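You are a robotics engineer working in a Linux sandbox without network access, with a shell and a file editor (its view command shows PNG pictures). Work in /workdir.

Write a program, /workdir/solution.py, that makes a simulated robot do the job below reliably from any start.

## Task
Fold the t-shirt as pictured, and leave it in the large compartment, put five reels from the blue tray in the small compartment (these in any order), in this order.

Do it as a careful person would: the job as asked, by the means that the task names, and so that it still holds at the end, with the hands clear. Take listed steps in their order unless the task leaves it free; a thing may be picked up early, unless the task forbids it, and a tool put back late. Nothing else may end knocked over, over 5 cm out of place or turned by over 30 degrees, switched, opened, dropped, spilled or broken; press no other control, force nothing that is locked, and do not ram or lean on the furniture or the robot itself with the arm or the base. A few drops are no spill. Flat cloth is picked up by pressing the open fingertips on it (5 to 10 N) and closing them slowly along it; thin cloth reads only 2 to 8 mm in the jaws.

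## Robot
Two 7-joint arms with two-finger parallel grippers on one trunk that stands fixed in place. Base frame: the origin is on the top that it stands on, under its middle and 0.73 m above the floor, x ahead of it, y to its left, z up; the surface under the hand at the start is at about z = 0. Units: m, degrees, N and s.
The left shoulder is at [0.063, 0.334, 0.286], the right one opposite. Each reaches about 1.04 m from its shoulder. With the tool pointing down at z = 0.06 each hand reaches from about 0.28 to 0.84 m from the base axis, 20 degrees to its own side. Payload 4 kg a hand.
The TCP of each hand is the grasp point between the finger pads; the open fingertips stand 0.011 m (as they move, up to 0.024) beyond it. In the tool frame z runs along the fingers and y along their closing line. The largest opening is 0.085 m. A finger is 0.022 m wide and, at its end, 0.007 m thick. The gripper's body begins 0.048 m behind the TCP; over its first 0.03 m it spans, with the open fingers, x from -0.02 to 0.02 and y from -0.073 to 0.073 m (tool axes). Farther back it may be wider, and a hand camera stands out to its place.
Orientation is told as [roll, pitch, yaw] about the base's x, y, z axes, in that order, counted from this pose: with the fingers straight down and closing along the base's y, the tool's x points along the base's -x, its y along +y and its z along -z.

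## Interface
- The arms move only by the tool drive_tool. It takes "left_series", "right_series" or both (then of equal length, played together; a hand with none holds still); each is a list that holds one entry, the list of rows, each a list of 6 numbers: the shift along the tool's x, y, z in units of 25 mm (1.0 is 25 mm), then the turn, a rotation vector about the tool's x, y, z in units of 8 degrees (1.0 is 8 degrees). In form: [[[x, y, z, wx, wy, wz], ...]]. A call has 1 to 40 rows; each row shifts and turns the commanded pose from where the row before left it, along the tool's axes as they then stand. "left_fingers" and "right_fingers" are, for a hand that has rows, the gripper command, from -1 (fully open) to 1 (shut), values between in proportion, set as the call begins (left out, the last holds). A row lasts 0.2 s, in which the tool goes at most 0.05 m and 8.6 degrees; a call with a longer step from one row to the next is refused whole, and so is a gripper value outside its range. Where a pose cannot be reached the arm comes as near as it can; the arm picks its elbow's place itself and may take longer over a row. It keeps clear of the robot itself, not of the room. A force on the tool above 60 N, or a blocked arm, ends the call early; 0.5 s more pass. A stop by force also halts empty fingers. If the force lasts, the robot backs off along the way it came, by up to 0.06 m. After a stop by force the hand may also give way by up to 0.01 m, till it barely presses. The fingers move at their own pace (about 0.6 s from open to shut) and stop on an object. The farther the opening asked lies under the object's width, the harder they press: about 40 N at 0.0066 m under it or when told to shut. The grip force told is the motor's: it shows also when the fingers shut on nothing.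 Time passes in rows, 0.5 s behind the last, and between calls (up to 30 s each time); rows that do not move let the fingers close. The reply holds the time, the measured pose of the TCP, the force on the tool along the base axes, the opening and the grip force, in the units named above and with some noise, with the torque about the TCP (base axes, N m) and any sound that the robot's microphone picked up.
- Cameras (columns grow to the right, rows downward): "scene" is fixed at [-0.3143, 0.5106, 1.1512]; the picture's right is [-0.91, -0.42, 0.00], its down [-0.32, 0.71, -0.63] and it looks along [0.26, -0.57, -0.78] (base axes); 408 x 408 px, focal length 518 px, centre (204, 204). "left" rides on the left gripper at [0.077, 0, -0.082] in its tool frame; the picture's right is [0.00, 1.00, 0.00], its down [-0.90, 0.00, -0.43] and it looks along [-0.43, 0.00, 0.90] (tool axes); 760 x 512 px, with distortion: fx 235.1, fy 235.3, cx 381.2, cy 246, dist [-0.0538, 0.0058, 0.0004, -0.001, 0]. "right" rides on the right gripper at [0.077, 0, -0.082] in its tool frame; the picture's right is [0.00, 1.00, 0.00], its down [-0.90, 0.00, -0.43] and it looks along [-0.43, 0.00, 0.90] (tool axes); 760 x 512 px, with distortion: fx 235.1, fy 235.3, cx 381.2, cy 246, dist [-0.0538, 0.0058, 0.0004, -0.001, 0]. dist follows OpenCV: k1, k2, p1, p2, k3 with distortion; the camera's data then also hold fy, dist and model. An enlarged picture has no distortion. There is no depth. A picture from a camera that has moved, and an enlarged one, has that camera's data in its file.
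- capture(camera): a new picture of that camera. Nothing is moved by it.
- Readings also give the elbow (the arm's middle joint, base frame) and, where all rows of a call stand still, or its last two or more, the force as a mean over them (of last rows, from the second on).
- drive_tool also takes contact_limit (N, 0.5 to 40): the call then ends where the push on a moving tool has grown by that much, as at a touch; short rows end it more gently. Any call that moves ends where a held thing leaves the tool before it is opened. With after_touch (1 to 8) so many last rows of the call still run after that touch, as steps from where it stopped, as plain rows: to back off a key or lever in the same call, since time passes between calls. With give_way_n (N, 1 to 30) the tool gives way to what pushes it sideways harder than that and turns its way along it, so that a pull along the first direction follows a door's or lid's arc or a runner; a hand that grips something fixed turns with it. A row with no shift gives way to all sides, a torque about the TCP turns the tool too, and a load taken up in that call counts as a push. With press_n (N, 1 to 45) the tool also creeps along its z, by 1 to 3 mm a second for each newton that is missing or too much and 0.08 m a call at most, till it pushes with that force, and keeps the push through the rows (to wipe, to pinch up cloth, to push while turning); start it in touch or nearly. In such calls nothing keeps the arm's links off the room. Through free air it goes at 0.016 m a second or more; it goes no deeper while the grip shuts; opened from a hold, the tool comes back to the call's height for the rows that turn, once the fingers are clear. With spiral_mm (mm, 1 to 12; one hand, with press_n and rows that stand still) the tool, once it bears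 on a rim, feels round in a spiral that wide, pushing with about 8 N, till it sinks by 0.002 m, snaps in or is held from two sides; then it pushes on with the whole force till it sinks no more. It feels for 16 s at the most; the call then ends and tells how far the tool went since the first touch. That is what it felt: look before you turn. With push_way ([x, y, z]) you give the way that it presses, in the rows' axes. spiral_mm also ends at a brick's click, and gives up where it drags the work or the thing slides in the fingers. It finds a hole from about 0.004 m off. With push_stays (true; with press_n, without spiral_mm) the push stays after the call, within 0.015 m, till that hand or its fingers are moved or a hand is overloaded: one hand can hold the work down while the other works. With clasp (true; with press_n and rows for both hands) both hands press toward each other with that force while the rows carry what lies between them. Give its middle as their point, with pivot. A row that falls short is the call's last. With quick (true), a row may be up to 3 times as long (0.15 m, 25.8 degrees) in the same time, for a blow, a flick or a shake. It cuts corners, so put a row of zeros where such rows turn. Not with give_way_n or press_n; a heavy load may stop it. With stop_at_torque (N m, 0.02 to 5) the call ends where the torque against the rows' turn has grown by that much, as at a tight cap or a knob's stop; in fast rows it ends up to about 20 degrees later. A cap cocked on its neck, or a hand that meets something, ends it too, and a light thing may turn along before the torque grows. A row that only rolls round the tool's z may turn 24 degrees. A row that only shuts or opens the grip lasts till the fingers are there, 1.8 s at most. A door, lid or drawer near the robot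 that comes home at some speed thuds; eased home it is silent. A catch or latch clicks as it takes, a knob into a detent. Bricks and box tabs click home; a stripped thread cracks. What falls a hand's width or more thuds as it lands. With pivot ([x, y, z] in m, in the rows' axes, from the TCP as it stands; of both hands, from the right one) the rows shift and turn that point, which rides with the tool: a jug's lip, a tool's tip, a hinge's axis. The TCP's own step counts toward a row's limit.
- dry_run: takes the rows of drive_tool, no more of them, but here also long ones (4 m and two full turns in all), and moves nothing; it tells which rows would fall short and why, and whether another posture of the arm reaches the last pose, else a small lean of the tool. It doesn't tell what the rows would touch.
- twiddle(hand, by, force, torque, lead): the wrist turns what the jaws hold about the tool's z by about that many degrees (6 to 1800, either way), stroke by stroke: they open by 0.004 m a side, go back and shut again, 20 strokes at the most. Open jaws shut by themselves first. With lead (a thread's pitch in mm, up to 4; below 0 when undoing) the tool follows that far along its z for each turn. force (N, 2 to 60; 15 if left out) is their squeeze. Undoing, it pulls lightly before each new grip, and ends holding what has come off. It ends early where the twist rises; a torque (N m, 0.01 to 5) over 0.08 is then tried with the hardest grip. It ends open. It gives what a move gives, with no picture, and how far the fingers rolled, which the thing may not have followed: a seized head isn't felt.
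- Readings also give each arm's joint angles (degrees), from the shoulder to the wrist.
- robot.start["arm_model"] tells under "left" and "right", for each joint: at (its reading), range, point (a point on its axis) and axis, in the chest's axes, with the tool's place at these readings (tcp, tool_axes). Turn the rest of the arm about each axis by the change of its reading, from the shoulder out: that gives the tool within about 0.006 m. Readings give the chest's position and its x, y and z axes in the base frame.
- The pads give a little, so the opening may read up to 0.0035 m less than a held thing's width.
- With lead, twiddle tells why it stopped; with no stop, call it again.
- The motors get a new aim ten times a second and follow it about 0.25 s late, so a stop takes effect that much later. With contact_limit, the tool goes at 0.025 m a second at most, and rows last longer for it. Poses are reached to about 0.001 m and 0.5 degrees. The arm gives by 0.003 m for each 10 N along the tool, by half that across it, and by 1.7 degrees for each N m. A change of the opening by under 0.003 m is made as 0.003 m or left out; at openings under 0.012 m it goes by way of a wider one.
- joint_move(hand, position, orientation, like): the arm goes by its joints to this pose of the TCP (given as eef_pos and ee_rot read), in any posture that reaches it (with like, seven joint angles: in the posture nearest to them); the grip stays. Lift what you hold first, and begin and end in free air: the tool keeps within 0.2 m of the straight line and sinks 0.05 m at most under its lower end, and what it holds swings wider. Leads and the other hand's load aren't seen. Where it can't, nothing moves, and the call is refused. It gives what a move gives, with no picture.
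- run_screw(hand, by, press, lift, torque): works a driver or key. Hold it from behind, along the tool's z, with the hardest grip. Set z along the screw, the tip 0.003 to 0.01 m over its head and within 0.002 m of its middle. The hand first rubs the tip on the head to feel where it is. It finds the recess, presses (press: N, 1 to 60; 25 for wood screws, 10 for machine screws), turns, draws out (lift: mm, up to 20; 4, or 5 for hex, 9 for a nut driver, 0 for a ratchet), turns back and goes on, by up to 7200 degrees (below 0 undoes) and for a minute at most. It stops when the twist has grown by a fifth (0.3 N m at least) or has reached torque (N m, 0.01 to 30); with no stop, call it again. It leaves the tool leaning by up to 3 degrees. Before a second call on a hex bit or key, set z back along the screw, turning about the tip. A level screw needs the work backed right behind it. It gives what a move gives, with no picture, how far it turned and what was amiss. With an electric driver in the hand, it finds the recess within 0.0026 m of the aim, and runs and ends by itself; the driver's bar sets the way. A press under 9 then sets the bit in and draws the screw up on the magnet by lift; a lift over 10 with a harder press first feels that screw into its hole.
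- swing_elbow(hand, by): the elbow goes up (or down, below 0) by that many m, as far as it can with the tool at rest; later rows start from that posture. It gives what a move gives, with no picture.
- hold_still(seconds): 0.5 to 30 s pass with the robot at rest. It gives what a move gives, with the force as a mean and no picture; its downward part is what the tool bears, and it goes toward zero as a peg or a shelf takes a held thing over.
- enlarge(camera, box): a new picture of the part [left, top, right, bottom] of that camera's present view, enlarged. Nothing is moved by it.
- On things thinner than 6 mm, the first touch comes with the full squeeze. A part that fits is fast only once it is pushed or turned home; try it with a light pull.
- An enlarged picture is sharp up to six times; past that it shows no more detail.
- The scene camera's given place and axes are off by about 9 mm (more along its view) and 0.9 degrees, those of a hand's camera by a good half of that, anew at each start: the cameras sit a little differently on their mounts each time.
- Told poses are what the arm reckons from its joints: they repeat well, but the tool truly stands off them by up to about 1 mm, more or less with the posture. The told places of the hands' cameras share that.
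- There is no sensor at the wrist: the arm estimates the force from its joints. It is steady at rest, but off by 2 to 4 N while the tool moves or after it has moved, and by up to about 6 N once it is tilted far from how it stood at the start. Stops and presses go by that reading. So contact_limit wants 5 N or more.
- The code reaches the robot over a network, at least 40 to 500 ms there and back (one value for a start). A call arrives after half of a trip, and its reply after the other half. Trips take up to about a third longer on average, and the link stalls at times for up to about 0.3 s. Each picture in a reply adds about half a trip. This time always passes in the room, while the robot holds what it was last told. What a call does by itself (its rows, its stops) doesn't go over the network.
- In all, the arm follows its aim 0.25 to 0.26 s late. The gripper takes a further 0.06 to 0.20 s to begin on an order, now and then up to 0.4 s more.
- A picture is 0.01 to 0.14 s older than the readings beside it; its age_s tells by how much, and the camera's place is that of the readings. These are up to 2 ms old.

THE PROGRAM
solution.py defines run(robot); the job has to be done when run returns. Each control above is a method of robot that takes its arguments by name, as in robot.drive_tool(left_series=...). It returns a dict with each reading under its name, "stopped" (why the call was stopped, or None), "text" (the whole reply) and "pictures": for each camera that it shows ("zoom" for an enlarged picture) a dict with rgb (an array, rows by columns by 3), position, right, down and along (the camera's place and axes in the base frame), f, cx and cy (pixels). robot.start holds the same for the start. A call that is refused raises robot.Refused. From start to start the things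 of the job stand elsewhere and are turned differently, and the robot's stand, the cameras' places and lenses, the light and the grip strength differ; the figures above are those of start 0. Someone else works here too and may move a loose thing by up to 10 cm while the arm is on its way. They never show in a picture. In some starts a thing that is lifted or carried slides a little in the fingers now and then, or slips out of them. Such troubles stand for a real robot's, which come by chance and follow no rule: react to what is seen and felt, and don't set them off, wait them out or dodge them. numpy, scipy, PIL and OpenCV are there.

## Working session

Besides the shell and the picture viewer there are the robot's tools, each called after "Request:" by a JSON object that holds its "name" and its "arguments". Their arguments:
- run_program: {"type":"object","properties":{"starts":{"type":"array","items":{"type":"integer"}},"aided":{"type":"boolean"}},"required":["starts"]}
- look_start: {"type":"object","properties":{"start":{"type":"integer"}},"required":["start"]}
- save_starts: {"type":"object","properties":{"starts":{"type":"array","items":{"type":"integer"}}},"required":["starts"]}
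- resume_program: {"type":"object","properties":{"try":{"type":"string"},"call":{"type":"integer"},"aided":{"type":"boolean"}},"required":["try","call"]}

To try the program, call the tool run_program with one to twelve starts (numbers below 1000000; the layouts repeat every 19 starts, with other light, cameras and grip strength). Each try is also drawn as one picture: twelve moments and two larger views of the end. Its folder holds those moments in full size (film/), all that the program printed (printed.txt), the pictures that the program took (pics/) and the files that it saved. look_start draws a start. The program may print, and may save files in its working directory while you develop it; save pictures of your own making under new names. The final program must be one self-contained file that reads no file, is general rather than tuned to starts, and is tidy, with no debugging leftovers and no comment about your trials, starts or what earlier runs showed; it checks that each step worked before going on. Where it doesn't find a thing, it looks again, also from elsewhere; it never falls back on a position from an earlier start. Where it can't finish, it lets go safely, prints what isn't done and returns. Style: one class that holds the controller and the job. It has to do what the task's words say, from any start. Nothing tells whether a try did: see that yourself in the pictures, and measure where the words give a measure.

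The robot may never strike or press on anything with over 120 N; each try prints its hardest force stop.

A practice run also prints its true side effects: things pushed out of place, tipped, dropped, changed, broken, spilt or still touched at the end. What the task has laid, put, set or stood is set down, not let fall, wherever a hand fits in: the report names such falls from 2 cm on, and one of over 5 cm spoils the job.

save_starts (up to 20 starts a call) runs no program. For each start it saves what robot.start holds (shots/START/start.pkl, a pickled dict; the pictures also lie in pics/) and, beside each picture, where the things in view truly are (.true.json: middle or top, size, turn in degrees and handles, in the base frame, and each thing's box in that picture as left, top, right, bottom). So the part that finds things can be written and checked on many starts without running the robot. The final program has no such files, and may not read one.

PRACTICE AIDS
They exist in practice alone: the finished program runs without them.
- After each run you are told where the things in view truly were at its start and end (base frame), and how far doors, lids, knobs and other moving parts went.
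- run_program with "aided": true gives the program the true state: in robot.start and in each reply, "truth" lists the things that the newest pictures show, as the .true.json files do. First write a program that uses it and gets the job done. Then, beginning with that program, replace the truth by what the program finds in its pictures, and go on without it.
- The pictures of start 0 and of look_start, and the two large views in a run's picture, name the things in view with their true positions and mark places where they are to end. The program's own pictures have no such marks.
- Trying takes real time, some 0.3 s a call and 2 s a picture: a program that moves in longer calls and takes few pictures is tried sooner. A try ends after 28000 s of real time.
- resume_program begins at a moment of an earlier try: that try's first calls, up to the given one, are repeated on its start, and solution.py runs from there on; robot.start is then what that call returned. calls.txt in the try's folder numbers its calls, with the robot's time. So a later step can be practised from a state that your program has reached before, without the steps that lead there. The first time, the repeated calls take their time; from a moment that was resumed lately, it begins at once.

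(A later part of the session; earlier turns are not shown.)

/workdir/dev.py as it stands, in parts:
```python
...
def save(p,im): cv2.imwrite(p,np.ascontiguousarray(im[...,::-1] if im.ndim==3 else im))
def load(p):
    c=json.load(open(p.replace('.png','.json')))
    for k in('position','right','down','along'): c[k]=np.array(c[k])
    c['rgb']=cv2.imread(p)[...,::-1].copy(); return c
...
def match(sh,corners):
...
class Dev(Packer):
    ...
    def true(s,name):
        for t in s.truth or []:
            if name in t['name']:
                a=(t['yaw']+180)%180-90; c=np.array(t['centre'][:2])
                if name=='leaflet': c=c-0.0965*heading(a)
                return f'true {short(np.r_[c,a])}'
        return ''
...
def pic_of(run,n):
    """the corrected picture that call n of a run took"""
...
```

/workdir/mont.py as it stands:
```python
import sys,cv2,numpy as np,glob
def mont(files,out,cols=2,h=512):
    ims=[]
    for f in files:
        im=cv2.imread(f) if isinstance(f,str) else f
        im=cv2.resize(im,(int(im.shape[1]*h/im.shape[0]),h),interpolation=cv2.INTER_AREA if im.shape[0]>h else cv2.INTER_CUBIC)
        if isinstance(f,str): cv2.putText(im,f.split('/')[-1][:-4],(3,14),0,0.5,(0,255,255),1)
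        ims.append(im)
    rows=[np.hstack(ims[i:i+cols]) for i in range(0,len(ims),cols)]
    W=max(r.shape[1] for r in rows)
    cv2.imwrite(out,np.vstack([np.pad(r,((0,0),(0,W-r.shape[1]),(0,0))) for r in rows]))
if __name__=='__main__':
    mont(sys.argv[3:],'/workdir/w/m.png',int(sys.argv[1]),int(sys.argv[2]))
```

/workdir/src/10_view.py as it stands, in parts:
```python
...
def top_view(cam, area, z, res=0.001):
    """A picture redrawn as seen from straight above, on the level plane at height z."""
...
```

```bash
cd /workdir && cat > t_pinch.py <<'EOF'
import glob,re,collections
# force before and after closing, and the gap, for every pinch
rows=collections.defaultdict(list)
for R in sorted(glob.glob('runs/02[35]_*')):
    L=open(R+'/log.txt').read().split('\n'); stack={}
    for i,l in enumerate(L):
        m=re.match(r'(>+) (\w+) ',l)
        if m: stack[len(m[1])]=m[2]
        if m and m[2]=='pinch':
            par=stack.get(len(m[1])-1); seq={'l':[],'r':[]}
            for k in L[i+1:i+14]:
                if k.startswith(('>','<')): break
                q=re.match(r'#(\d+) \S+ ([lr]) \[(.*?)\] \[(.*?)\] F\[(.*?)\] g([\d.]+)',k)
                if q: seq[q[2]].append((int(q[3].split(',')[2]),int(q[5].split(',')[2]),float(q[6])))
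            for h,s in seq.items():
                j=[n for n in range(1,len(s)) if s[n][2]<15 and s[n-1][2]>20]
                if j: j=j[0]; rows[par+' '+h+(str(len([x for x in seq.values() if x])))].append((s[j-1][1],s[j][1],s[j][2]))
for k,v in rows.items():
    print(k,len(v),' '.join(f'{a}/{b}/{g:.1f}' for a,b,g in v[:40]))
    print('   misses',[x for x in v if x[2]<1.2])
EOF
python t_pinch.py
```

```text
first_hold l1 50 9/8/3.5 10/11/4.3 7/10/4.1 2/4/3.6 12/13/7.6 1/5/4.3 7/8/4.7 1/2/3.5 3/5/3.5 2/3/3.5 7/7/3.6 0/2/3.7 15/4/6.5 14/16/8.3 8/9/4.5 5/7/6.5 3/4/3.7 2/4/3.1 1/3/4.0 1/4/2.5 13/14/8.3 8/8/8.8 4/5/3.6 1/5/4.0 4/6/5.3 11/15/8.4 1/5/4.9 6/6/4.3 2/4/5.2 6/7/4.9 11/11/4.4 7/8/6.4 5/7/4.9 1/3/3.8 8/9/4.8 2/3/4.0 1/3/4.0 3/6/3.5 6/8/3.3 2/6/4.0
   misses []
shake_out r2 39 2/3/4.1 2/4/4.1 4/6/3.2 1/4/4.3 6/5/3.6 2/1/4.0 5/5/3.6 2/2/3.7 2/3/3.6 3/4/3.8 4/4/3.2 2/4/3.1 4/6/2.8 1/2/3.7 3/6/4.4 8/8/5.3 4/5/3.6 3/5/6.9 6/7/4.9 8/8/5.2 9/11/4.1 7/7/8.2 2/4/3.1 4/5/3.6 1/2/6.4 2/3/3.5 3/4/3.5 4/5/4.8 6/11/2.9 3/4/4.0 1/5/3.3 5/7/4.3 3/5/3.3 3/6/2.6 6/7/4.0 2/3/3.7 -1/2/3.3 -1/3/3.1 2/3/3.6
   misses []
shake_out l1 49 5/6/3.2 3/4/2.9 2/4/3.2 4/4/6.4 4/3/6.0 1/3/3.2 2/5/3.6 3/4/3.2 3/4/4.0 5/5/3.2 3/4/3.6 3/4/3.2 3/4/3.6 1/2/3.1 2/3/3.1 3/4/3.5 6/6/3.5 9/11/3.2 2/3/6.5 3/3/3.1 3/4/3.1 0/1/3.2 3/4/5.0 5/5/3.3 3/5/2.7 3/5/6.4 3/4/3.5 6/8/4.6 0/2/7.2 2/3/3.2 2/4/6.4 4/5/7.3 6/8/7.9 7/8/3.3 6/8/4.0 3/6/3.3 4/5/3.6 3/4/4.0 4/6/4.3 5/5/6.9
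   misses []
take_sleeves l2 33 5/6/4.1 2/4/2.9 3/3/3.6 4/6/2.8 3/3/3.6 3/5/3.2 2/2/3.5 3/5/3.2 3/4/2.7 7/5/4.4 0/0/3.2 0/1/3.2 2/2/2.9 1/2/2.9 1/2/3.1 3/5/4.8 3/5/2.9 2/3/3.1 -1/2/5.3 1/4/3.6 1/4/3.6 6/8/4.8 3/5/2.8 5/6/3.5 2/4/4.6 5/6/3.2 2/4/2.9 4/4/6.5 3/4/6.5 5/6/4.3 4/5/3.1 3/3/3.1 3/5/6.5
   misses []
take_sleeves r2 33 4/7/2.9 2/4/3.2 4/7/2.8 2/3/3.2 0/3/5.6 2/4/3.2 2/3/2.7 5/8/4.0 4/3/3.2 3/5/3.6 5/4/3.6 0/1/3.2 0/2/2.9 5/7/2.9 1/3/3.6 2/4/4.5 4/6/3.5 1/5/3.7 2/5/4.1 6/6/4.0 3/7/3.3 3/8/3.1 3/3/3.6 1/4/3.2 2/6/3.2 3/4/3.2 3/3/3.3 3/4/5.3 6/8/3.1 1/2/3.3 2/4/3.1 -1/-1/3.1 2/3/4.1
   misses []
take_hem l2 71 4/5/3.2 1/4/6.1 5/6/3.5 4/6/4.3 4/4/4.8 7/6/4.3 7/7/4.1 5/6/6.4 2/4/4.8 2/3/3.2 2/5/3.2 5/4/2.7 2/3/3.2 5/4/4.4 2/3/4.8 0/4/3.7 5/4/3.6 4/4/2.9 2/2/3.9 2/3/4.7 4/5/3.9 2/4/3.5 4/6/3.2 5/5/3.5 4/3/3.7 2/4/4.3 4/5/3.7 0/3/3.6 2/3/4.8 4/5/5.9 5/5/4.3 2/4/6.3 3/3/5.9 4/6/5.9 3/4/6.4 4/5/3.2 5/8/7.5 4/5/3.5 4/5/2.4 3/5/2.4
   misses []
take_hem r2 71 5/7/4.1 4/6/3.5 7/9/4.1 8/6/4.1 7/8/4.8 8/10/4.8 6/9/3.6 4/6/3.6 7/6/3.2 1/4/4.8 6/7/6.4 4/5/2.7 4/5/2.7 3/5/2.7 6/8/4.0 2/4/3.2 3/5/3.1 6/8/5.2 7/11/5.2 2/3/3.1 8/10/3.6 4/7/3.5 3/4/3.5 6/6/3.2 5/6/3.7 6/7/4.7 2/2/3.1 6/9/4.1 3/6/3.6 9/12/7.3 10/13/4.3 10/12/5.3 7/9/6.9 8/11/7.6 6/8/2.3 6/9/5.5 8/12/3.5 11/14/4.3 6/7/3.7 5/8/3.7
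   misses []
fold_side l2 22 5/5/2.3 8/7/4.1 9/8/2.9 0/2/2.8 6/5/3.2 4/3/2.1 3/5/2.9 2/3/4.4 -1/3/3.6 1/4/2.7 4/4/2.0 5/3/3.1 5/5/2.4 3/4/2.0 6/8/3.2 5/5/3.2 5/4/2.0 4/5/2.4 6/4/2.8 5/5/3.2 5/4/0.0 2/2/2.5
   misses [(5, 4, 0.0)]
fold_side r2 25 8/8/2.3 8/8/2.0 3/5/2.0 8/8/3.2 4/3/2.3 3/3/2.8 8/9/4.5 14/15/4.5 3/4/4.1 6/6/2.4 6/8/2.7 5/5/4.1 6/5/2.0 4/4/2.4 8/9/2.8 9/8/2.4 5/6/2.0 6/5/2.0 3/6/2.0 5/5/3.5 10/9/2.1 7/8/2.8 5/6/3.5 7/6/3.1 5/8/4.0
   misses []
first_hold r1 18 4/8/4.3 7/11/4.1 2/3/6.9 4/6/6.4 2/3/6.0 7/12/4.0 8/9/3.1 6/8/3.9 6/9/4.8 7/9/4.0 5/6/4.0 3/5/5.0 5/6/5.9 0/3/5.3 4/5/6.9 -1/5/5.3 1/3/4.8 -1/0/4.1
   misses []
shake_out l2 6 3/6/3.5 8/8/3.6 3/4/4.1 1/2/4.1 4/4/4.8 6/6/3.6
   misses []
shake_out r1 16 3/4/5.5 3/6/2.4 2/4/3.6 2/4/3.2 2/4/3.5 6/4/3.5 5/6/3.7 3/4/3.1 3/4/3.6 4/5/6.7 6/7/4.3 5/7/4.1 4/5/4.0 2/6/4.0 0/1/4.0 0/2/3.3
   misses []
fold_hem l2 5 0/2/3.2 3/2/2.0 6/9/3.1 9/10/2.3 7/8/0.0
   misses [(7, 8, 0.0)]
fold_hem r2 5 5/9/3.2 11/8/3.2 9/12/4.4 9/12/3.2 14/17/2.4
   misses []
```

```bash
cd /workdir && grep -E '^#(5[5-9]|6[0-3]|13[89]|14[0-3]) ' runs/025_start32/log.txt | cut -c1-260; grep -E '^#(13[6-9]|14[0-1]) ' runs/025_start42/log.txt | cut -c1-260;  grep -h 'STOP' runs/025*/log.txt | cut -c1-230 | awk '{print $0}' | grep -v 'contact\|push on' | head -30
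```

```text
#55 106s/573 r [443,57,28] [0,0,-90] F[1,0,7] g4.9 q[60,51,26,86,-27,48,66] 
#56 107s/603 l [498,329,43] [0,0,90] F[-1,0,0] g40.0 q[12,39,18,108,-20,35,108] 
#57 108s/630 l [498,329,103] [0,0,91] F[0,0,-2] g40.0 q[15,32,22,106,-17,44,106] 
#58 111s/681 l [451,202,300] [0,0,180] F[2,0,1] g40.0 q[70,41,96,91,-40,92,25] 
#59 116s/753 lJ [450,201,300] [0,0,-180] F[-1,0,-1] g40.0 q[17,15,0,90,0,74,-18] 
#60 119s/789 r [445,47,250] [-2,-10,-89] F[0,2,-2] g4.9 q[62,43,34,59,-15,91,56] STOP stopped in row 8 (right hand): the arm was blocked (hand on the other 
#61 120s/801 l [458,208,316] [3,1,-179] F[0,2,0] g40.0 q[14,13,0,89,-2,75,-15] 
#62 120s/811 l [453,206,305] [1,0,-180] F[2,12,10] g38.9 q[16,14,0,90,0,75,-17] 
#63 123s/851 r [463,38,568] [21,14,-90] F[0,0,0] g4.3 q[60,22,36,35,-13,100,51] 
#138 336s enlarge left
#139 340s/2412 l [178,-271,54] [0,0,90] F[2,1,2] g40.3 q[102,63,53,68,-49,70,40] 
#140 341s/2425 l [178,-268,27] [0,0,90] F[-1,0,6] g40.9 q[101,65,51,69,-50,67,40] 
#141 343s/2437 l [180,-268,28] [0,0,90] F[1,1,6] g4.3 q[101,64,51,69,-50,67,40] 
#142 344s/2453 l [180,-269,297] [0,0,90] F[-1,0,1] g4.3 q[95,50,57,41,-42,102,29] 
#143 345s/2459 r [451,-549,300] [0,0,-180] F[0,0,2] g39.7 q[-35,20,-8,83,3,76,26] 
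#136 330s/2263 l [450,201,301] [0,0,-180] F[0,0,-1] g84.7 q[36,15,24,91,-6,75,-11] 
#137 334s/2273 l [540,-34,54] [0,0,44] F[0,2,-2] g34.3 q[29,55,-15,68,15,58,89] 
#137 334s/2273 r [272,-34,54] [0,0,134] F[0,0,1] g34.3 q[60,31,9,121,-10,27,-89] 
#138 336s/2290 l [541,-34,27] [0,0,44] F[-3,2,2] g34.3 q[29,57,-15,70,15,54,89] 
#138 336s/2290 r [273,-32,27] [0,0,134] F[-1,0,8] g34.8 q[60,35,8,122,-12,22,-88] 
#139 342s/2360 l [541,-35,28] [0,0,44] F[-1,3,3] g6.0 q[29,57,-15,69,15,54,89] 
#139 342s/2360 r [274,-31,29] [0,0,134] F[2,-1,10] g6.7 q[60,35,8,122,-11,22,-89] 
#140 343s/2380 l [537,-44,186] [-3,0,44] F[1,1,-2] g5.5 q[29,45,-16,63,12,70,90] STOP stopped in row 4 (right hand): the held thing left the tool; the comma
#140 343s/2380 r [271,-43,185] [0,0,134] F[-1,1,-1] g0.0 q[65,15,14,113,-4,51,-94] STOP stopped in row 4 (right hand): the held thing left the tool; the comma
#141 344s/2390 r [271,-43,185] [0,0,134] F[-1,1,-2] g30.0 q[65,15,14,113,-4,51,-94] 
#60 119s/789 r [445,47,250] [-2,-10,-89] F[0,2,-2] g4.9 q[62,43,34,59,-15,91,56] STOP stopped in row 8 (right hand): the arm was blocked (hand on the other 
#192 429s/3187 l [395,-52,95] [-13,0,6] F[0,-9,8] g2.7 q[87,74,96,104,-86,95,-168] STOP stopped in row 2 (left hand): the force on the tool changed by as much
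#194 436s/3252 r [408,-247,37] [7,-4,-153] F[1,-1,5] g2.0 q[36,36,22,121,-11,27,20] STOP stopped in row 3 (right hand): the force on the tool changed by as muc
#140 343s/2380 l [537,-44,186] [-3,0,44] F[1,1,-2] g5.5 q[29,45,-16,63,12,70,90] STOP stopped in row 4 (right hand): the held thing left the tool; the comma
#140 343s/2380 r [271,-43,185] [0,0,134] F[-1,1,-1] g0.0 q[65,15,14,113,-4,51,-94] STOP stopped in row 4 (right hand): the held thing left the tool; the comma
```

```bash
cd /workdir && grep -A70 '> turn_into_tray' runs/021_start0/log.txt | grep -v '^#.* r \[.*-5[0-9][0-9],' | cut -c1-200 | tail -42; ls runs/021_start0 runs/021_start0/film; tail -5 runs/021_start0/printed.txt
```

```text
#115 258s/909 l [386,-58,31] [16,-11,-93] F[0,-1,5] g6.9 q[66,41,18,114,-44,10,-98] 
#115 258s/909 r [386,-200,30] [-16,-11,93] F[-1,0,8] g7.1 q[-5,37,-27,141,-34,-16,-68] 
   S top 36 own [[567,-152,5],[573,-92,6],[475,-166,11],[467,-99,17]] neck [569,-135,2] open 0.23
#116 260s/929 l [468,-56,267] [0,-10,-90] F[0,-2,1] g6.4 q[56,33,32,73,-27,74,-113] 
#116 260s/929 r [467,-199,266] [0,-10,89] F[0,1,-1] g6.9 q[11,16,1,95,-11,66,-95] 
   S top 267 own [[495,-163,61],[492,-81,61],[472,-168,139],[473,-96,143]] neck [474,-129,44] open 0.08
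#117 263s/950 l [224,-273,270] [0,-11,-90] F[1,-2,2] g6.4 q[88,39,32,62,-25,74,-148] 
#117 263s/950 r [224,-416,268] [0,-11,90] F[-1,0,0] g6.9 q[-13,-10,23,124,-4,72,-52] 
   S top 270 own [[229,-379,62],[226,-297,64],[217,-385,141],[217,-312,146]] neck [201,-345,48] open 0.08
#118 266s/973 l [416,-272,44] [-7,-11,-89] F[0,0,0] g6.4 q[61,65,22,48,-35,67,-129] 
#118 266s/973 r [416,-414,44] [7,-11,89] F[-2,1,2] g6.9 q[-8,38,16,112,-26,44,-46] 
   S top 45 own [[253,-383,9],[254,-295,9],[320,-383,31],[311,-314,19]] neck [237,-346,12] open 0.22
#119 267s/982 l [416,-272,44] [-7,-11,-89] F[0,0,0] g24.4 q[61,65,22,48,-35,67,-129] 
#119 267s/982 r [416,-414,44] [7,-11,89] F[-1,-1,2] g24.8 q[-8,38,17,111,-26,45,-46] 
   S top 44 own [[252,-383,9],[253,-295,9],[318,-383,32],[310,-314,19]] neck [235,-346,11] open 0.23
#120 269s/990 l [440,-272,104] [-7,-11,-89] F[1,0,0] g24.4 q[59,64,23,39,-34,76,-132] 
#120 269s/990 r [439,-414,104] [7,-11,89] F[0,0,-1] g24.8 q[-5,33,19,105,-22,56,-52] 
   S top 42 own [[252,-383,9],[253,-295,9],[319,-383,31],[310,-314,19]] neck [236,-346,11] open 0.25
#121 272s/994 l [329,170,330] [0,0,180] F[-1,0,1] g24.4 q[47,0,17,102,0,77,-30] 
> slide_tray @121 272s [0.370,-0.155,0.000]
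#122 273s/997 r [344,-459,195] [0,0,180] F[-1,0,2] g60.8 q[-40,10,-18,119,4,51,19] 
#123 273s capture right
   refine kit tray [0.305,-0.344,-0.013] -> [0.306,-0.344,0.125] true [0.304,-0.344,0.000]
#124 274s/1000 r [346,-460,59] [0,0,-180] F[0,0,0] g18.3 q[-35,28,-13,129,16,23,8] 
#125 276s/1003 r [345,-459,34] [0,0,-180] F[-2,0,2] g18.3 q[-32,32,-10,131,17,17,6] 
#126 277s/1005 r [345,-460,35] [0,0,-180] F[-2,-1,2] g2.8 q[-32,32,-10,130,17,18,6] 
#127 280s/1013 r [409,-270,34] [0,0,-180] F[-2,0,2] g2.8 q[5,34,-6,123,9,22,-18] 
   S top 42 own [[316,-194,9],[316,-106,9],[382,-194,31],[374,-125,19]] neck [299,-157,11] open 0.25
#128 281s/1015 r [409,-270,34] [0,0,-180] F[-2,1,1] g18.1 q[5,34,-6,123,9,22,-18] 
   S top 42 own [[316,-193,9],[317,-105,9],[382,-193,31],[374,-124,19]] neck [299,-157,11] open 0.25
#129 282s/1017 r [409,-270,85] [0,0,180] F[-3,0,1] g18.1 q[3,27,-8,121,7,31,-17] 
#130 283s/1018 r [409,-271,194] [0,0,180] F[-2,1,1] g60.3 q[0,14,-11,112,3,52,-12] 
#131 283s capture right
   refine kit tray [0.370,-0.155,0.000] -> [0.369,-0.154,-0.066] true [0.368,-0.154,0.000]
> inspect @131 283s 
>> measure_packet @131 283s [0.369,-0.154,-0.066] 0.018
#133 288s/1028 l [374,-150,390] [0,5,0] F[1,0,0] g85.3 q[50,45,-16,24,7,113,120] 
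#134 288s enlarge left
   shirt s134.jpg mid[401,-154] area 0.037 print 1.08
<< measure_packet pose[0.297,-0.155,0.931] w[182,185,182,177,173,169,167,166,170] near[-3,0,0,-1,2,3,1,-4,-7] far[212,212,214,215,215,215,215,213,212]
< inspect ()
[]
runs/021_start0:
calls.txt
film
film.png
log.txt
pics
printed.txt
s047.jpg
s056.jpg
s066.jpg
s075.jpg
s084.jpg
s090.jpg
s097.jpg
s111.jpg
s134.jpg
solution.py
states.pkl

runs/021_start0/film:
00_101s.png
01_116s.png
02_128s.png
03_144s.png
04_161s.png
05_172s.png
06_194s.png
07_204s.png
08_230s.png
09_256s.png
10_272s.png
11_288s.png
```

```bash
cd /workdir && python -c "
import json
for t in json.load(open('shots/0/pics/000_scene.true.json'))['things']:
    if 'reel'!=t['name']: print(t)
"; ls runs/021_start0/pics | tail -4; cat runs/021_start0/calls.txt | tail -3
```

```text
{'name': 'pink t-shirt', 'centre': [0.192, -0.151, 0.032], 'corners': [[0.091, -0.1, 0.004], [0.24, -0.268, 0.008], [0.29, -0.195, 0.002], [0.121, -0.051, 0.004]], 'top_z': 0.111, 'own_corners': [[0.113, -0.155, 0.001], [0.185, -0.146, 0.001], [0.241, -0.249, 0.001], [0.137, -0.074, 0.001]], 'lies_open': 0.21, 'neck': [0.276, -0.173, 0.005], 'box': [96, 196, 161, 273]}
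{'name': 'small compartment', 'top': [0.011, -0.583, 0.004], 'size': [0.226, 0.072], 'yaw': -92.0}
{'name': 'folding leaflet', 'centre': [0.509, -0.284, 0.133], 'size': [0.42, 0.193, 0.265], 'yaw': -86.0, 'tilt': 0, 'foot_top_z': [0.0, 0.265], 'box': [0, 49, 116, 230]}
{'name': 'kit tray', 'centre': [0.148, -0.587, 0.011], 'size': [0.235, 0.355, 0.022], 'yaw': -92.0, 'tilt': 0, 'foot_top_z': [0.0, 0.022], 'box': [140, 94, 273, 179]}
163_right.json
163_right.png
167_zoom.json
167_zoom.png
132 284.9 s drive_tool
133 288.2 s drive_tool
134 288.3 s enlarge
```

View /workdir/runs/021_start0/film.png

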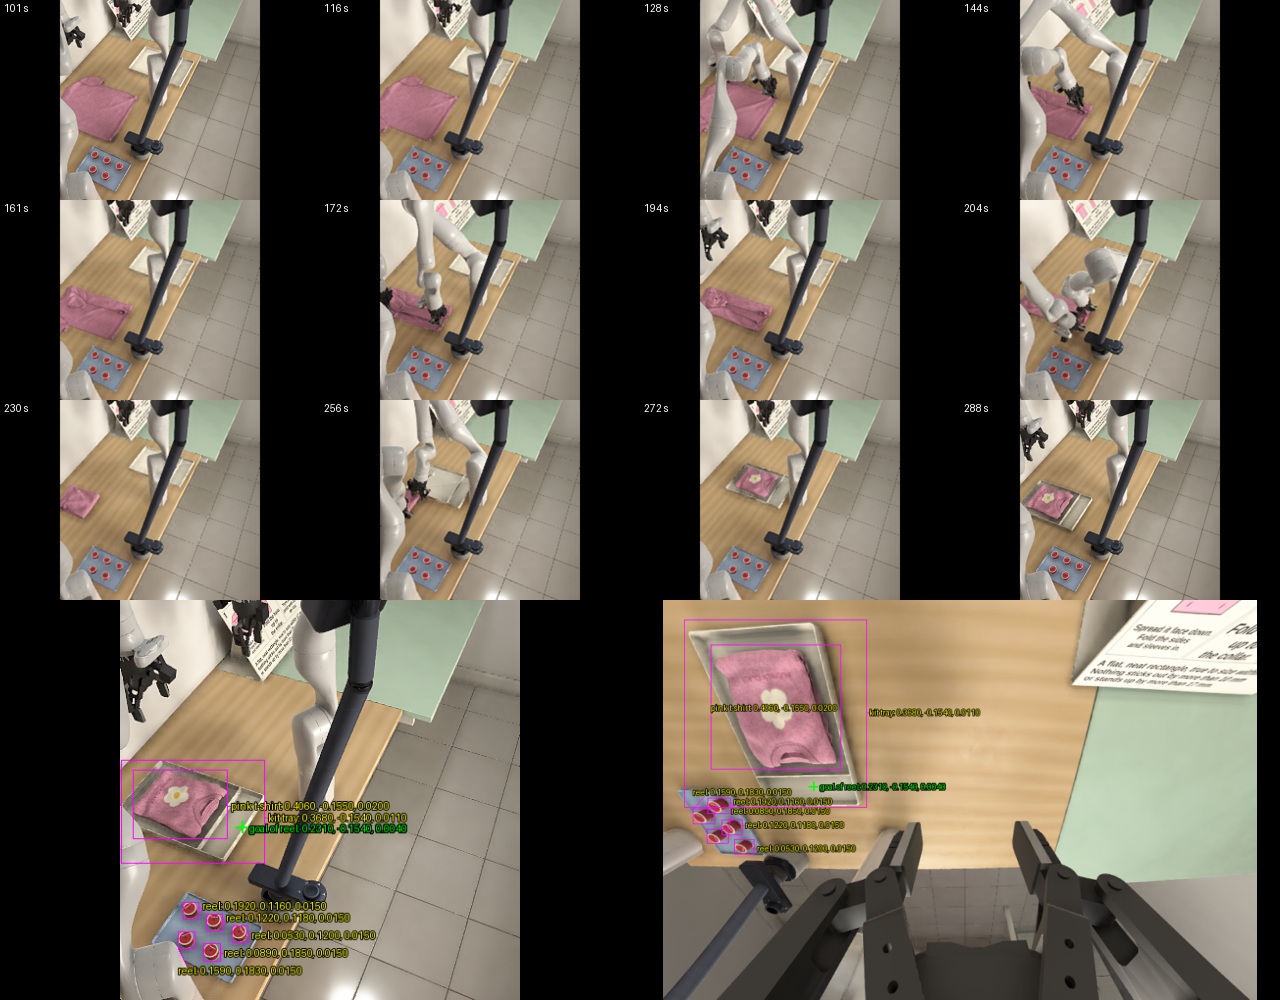

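```bash
cd /workdir && ls runs/021_start0/pics | grep png | tail -8; grep -E 'capture|enlarge' runs/021_start0/calls.txt | tail -6; cat > t_h.py <<'EOF'
from dev import *
a=pic_of('021_start0',134); b=pic_of('021_start0',131)
print(a['file'],b['file'],a['position'],b['position'],a['rgb'].shape,a['f'],b['f'])
area=(0.26,0.55,-0.28,-0.03)
zs=np.arange(0,0.055,0.001); sc=[]
def hp(v):
    g=v.rgb.astype(np.float32).mean(-1); g=cv2.GaussianBlur(g,(0,0),1.2); g=g-cv2.GaussianBlur(g,(0,0),6); return g
for z in zs:
    A,B=hp(top_view(a,area,z)),hp(top_view(b,area,z))
    f=lambda x:cv2.GaussianBlur(x,(0,0),7)
    sc.append(f(A*B)/np.sqrt(f(A*A)*f(B*B)+1e-3))
sc=np.array(sc); h=zs[sc.argmax(0)]*1000; conf=sc.max(0)
v=top_view(a,area,0.025)
col=cv2.applyColorMap((h*255/55).astype(np.uint8),cv2.COLORMAP_JET)[...,::-1].copy(); col[conf<0.3]=0
save('w/m.png',cv2.resize(np.hstack([v.rgb,top_view(b,area,0.025).rgb,col]),None,fx=2.4,fy=2.4))
print(h[40:250:15,40:220:15].astype(int))
EOF
python t_h.py
```

```text
117_right.png
125_zoom.png
129_right.png
138_right.png
141_zoom.png
155_right.png
163_right.png
167_zoom.png
100 231.2 s capture
108 242.7 s capture
111 247.6 s enlarge
123 272.9 s capture
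131 282.9 s capture
134 288.3 s enlarge
/workdir/runs/021_start0/pics/167_zoom.png /workdir/runs/021_start0/pics/163_right.png [ 0.30353777 -0.14691795  0.48135369] [ 0.48548273 -0.26564838  0.27276294] (511, 760, 3) 333.9 235.1
[[ 0 27 25 19 18 17 19 20 21 26 28 21]
 [26 30 30 29 28 29 30 32 32 34 29 26]
 [39 24 26 29 32 33 33 34 34 33 31 24]
 [43 23 28 31 34 34 33 33 33 31 29 21]
 [47 26 27 29 30 28 30 33 32 31 29 24]
 [48 48 26 27 29 28 31 34 33 32 31 28]
 [47 45 26 28 29 30 35 37 35 36 34 29]
 [45 42 30 32 33 33 35 39 39 40 37 29]
 [36 35 34 34 34 35 36 42 41 40 38 29]
 [36 37 37 39 36 37 37 40 42 41 37 31]
 [34 35 39 41 42 40 39 38 37 36 35 34]
 [31 33 36 40 39 37 35 34 33 33 34 31]
 [30 31 35 26 30 30 31 31 32 33 35 28]
 [27 25  6 23 27 29 29 30  8  9 25 23]]
```

View /workdir/w/m.png

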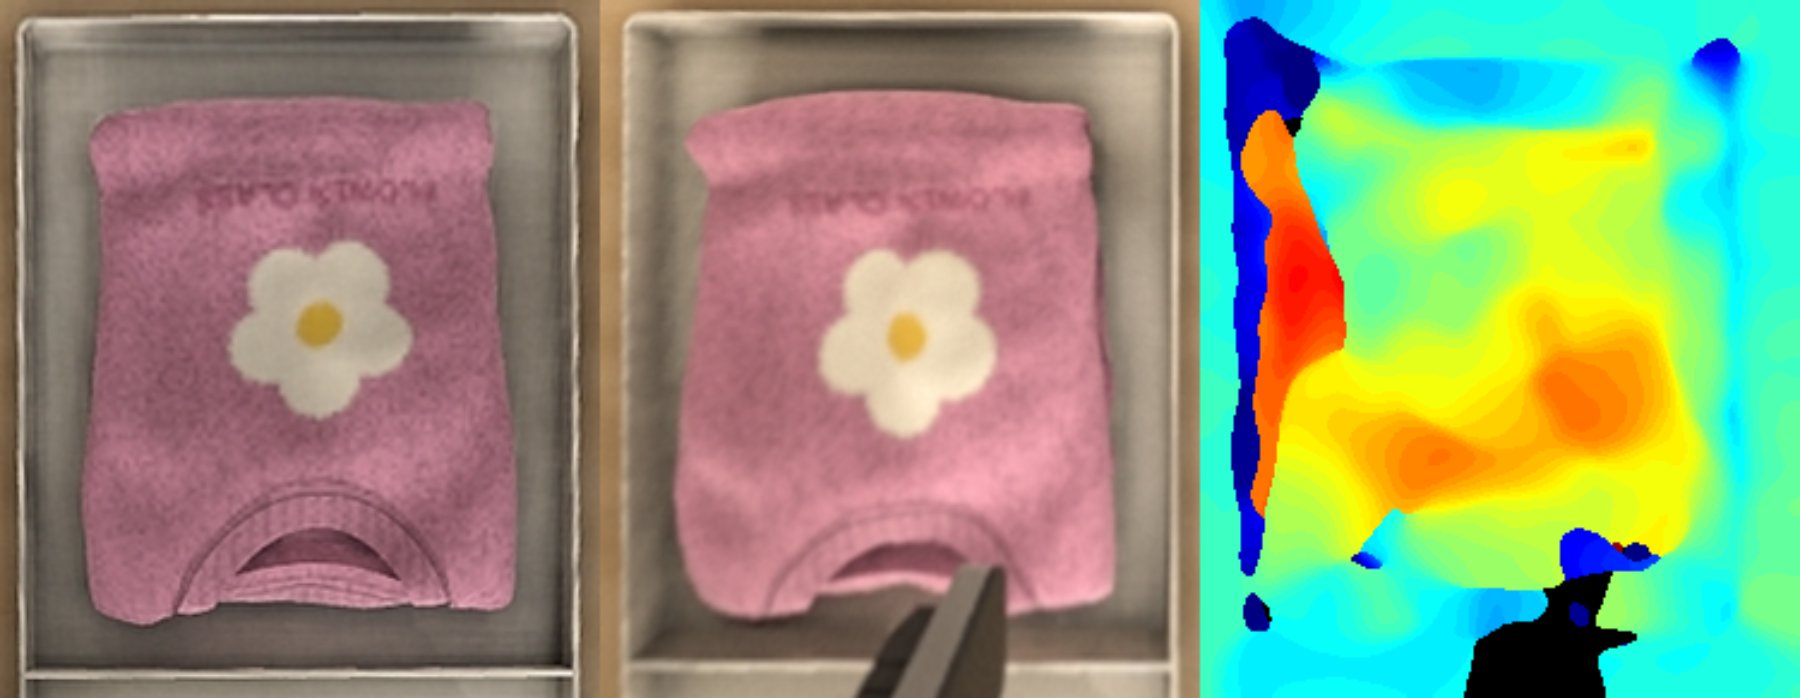

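```bash
cd /workdir && cat > t_rope.py <<'EOF'
import glob,re,numpy as np,cv2,sys
from mont import mont
ims=[]
for R in sorted(glob.glob('runs/'+sys.argv[1])):
    L=open(R+'/log.txt').read().split('\n'); cur=None; k=0; last=None
    for i,l in enumerate(L):
        if l.startswith('   shirt s'): last=l.split()[1]
        if re.match(r'>+ shake_out ',l): cur=[]; k+=1; before=last; first=None
        if cur is None: continue
        m=re.match(r'>+ pinch @\d+ \d+s \{(\w+):\(\[([-\d.]+),([-\d.]+)',l)
        if m:
            p=np.array([float(m[2]),float(m[3])])
            if first is None: first=(m[1],p); cur.append(m[1][0].upper())
            else: cur.append(f"{m[1][0]}{np.linalg.norm(p-((0.5,0.33) if m[1]=='right' else (0.5,-0.51)))+0.015:.2f}")
        if 'FAILED' in l: cur=None; continue
        if l.startswith('   match 4') and first:
            if k>1:
                a=cv2.imread(R+'/'+before); cv2.circle(a,(int((0.42-first[1][1])*1000)-170,int((0.65-first[1][0])*1000)),12,(0,255,0) if first[0]=='left' else (0,0,255),4)
                b=cv2.imread(R+'/'+last); im=np.hstack([a[:540,100:700],b[:540,100:700]]); im[:,:4]=0
                cv2.putText(im,f"{R[-2:]} {before[:4]} {' '.join(cur)}",(8,525),0,1.4,(255,0,0),3); ims.append(im)
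            else: print(R[-2:],cur)
            cur=None
print(len(ims)); mont(ims,'w/m.png',5,175)
EOF
python t_rope.py '02[35]_*'
```

```text
19 ['L', 'r0.31', 'l0.46']
21 ['L', 'r0.34', 'l0.47']
22 ['L', 'r0.29', 'l0.47']
23 ['L', 'r0.38', 'l0.47']
24 ['L', 'r0.32', 'l0.47']
25 ['L', 'r0.39', 'l0.48']
26 ['L', 'r0.32', 'l0.49']
28 ['L', 'r0.30', 'l0.49']
29 ['L', 'r0.37', 'l0.48']
30 ['L', 'r0.31', 'l0.49']
31 ['L', 'r0.37', 'l0.47']
33 ['L', 'r0.32', 'l0.43', 'r0.44', 'l0.49']
34 ['L', 'r0.38', 'l0.46']
35 ['L', 'r0.37', 'l0.48']
36 ['L', 'r0.41', 'l0.49']
37 ['L', 'r0.33', 'l0.49']
38 ['L', 'r0.39', 'l0.50']
39 ['L', 'r0.37', 'l0.47']
40 ['L', 'r0.31', 'l0.45']
41 ['L', 'r0.40', 'l0.49']
42 ['L', 'r0.32', 'l0.49']
37
```

View /workdir/w/m.png

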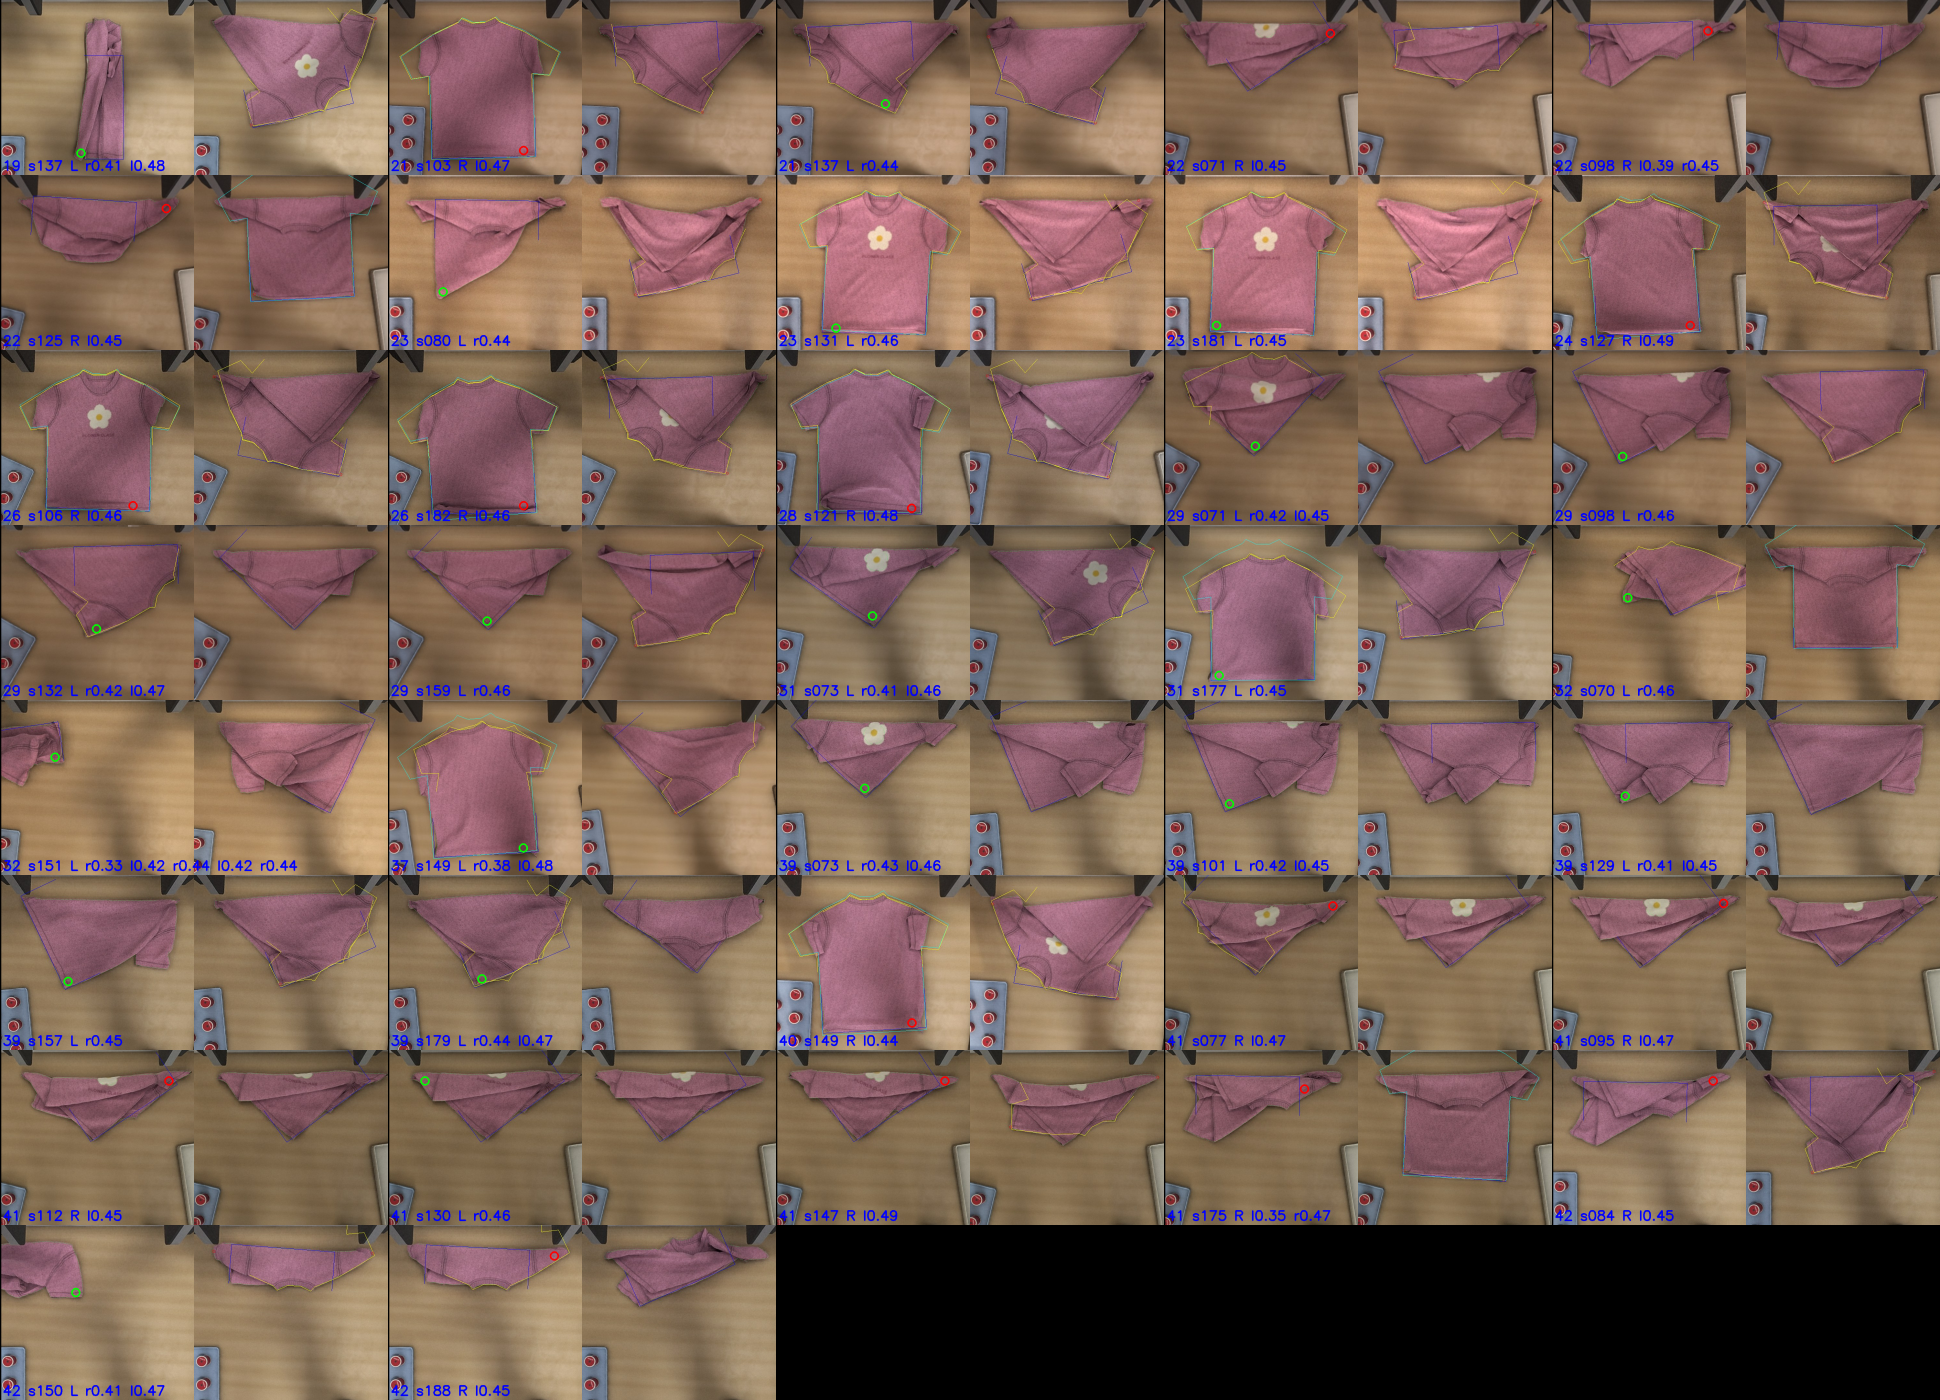

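```bash
cd /workdir && cat > t_states.py <<'EOF'
import glob,re,numpy as np,cv2,sys
from mont import mont
ims=[]
for R in sorted(glob.glob('runs/'+sys.argv[1])):
    L=open(R+'/log.txt').read().split('\n'); on=False
    for i,l in enumerate(L):
        if re.match(r'>+ shake_out ',l): on=True
        if 'FAILED' in l: on=False
        if on and l.startswith('   shirt s') and L[i+1].startswith('   match 4'):
            on=False; ms=[]
            for k in L[i+1:i+8]:
                m=re.match(r'   match (\d+) \[.*,.*,(.*)\] (.*)',k)
                if m: ms.append((float(m[3]),float(m[2])))
                if k.startswith('#'): break
            im=cv2.imread(R+'/'+l.split()[1])[:500,100:700]; im[:,:4]=0
            cv2.putText(im,f"{R[-2:]} {l.split()[1][:4]}",(8,430),0,1.3,(255,255,255),3)
            b=max(ms[1:]) if len(ms)>1 else (0,0)
            cv2.putText(im,f"H{ms[0][0]:.2f} {ms[0][1]:.0f} S{b[0]:.2f} {b[1]:.0f}",(8,485),0,1.3,(255,0,0),3); ims.append((b[0],im))
ims=[im for _,im in sorted(ims,key=lambda t:t[0])]
print(len(ims)); mont(ims,'w/m.png',9,180)
EOF
python t_states.py '02[35]_*'
```

```text
58
```

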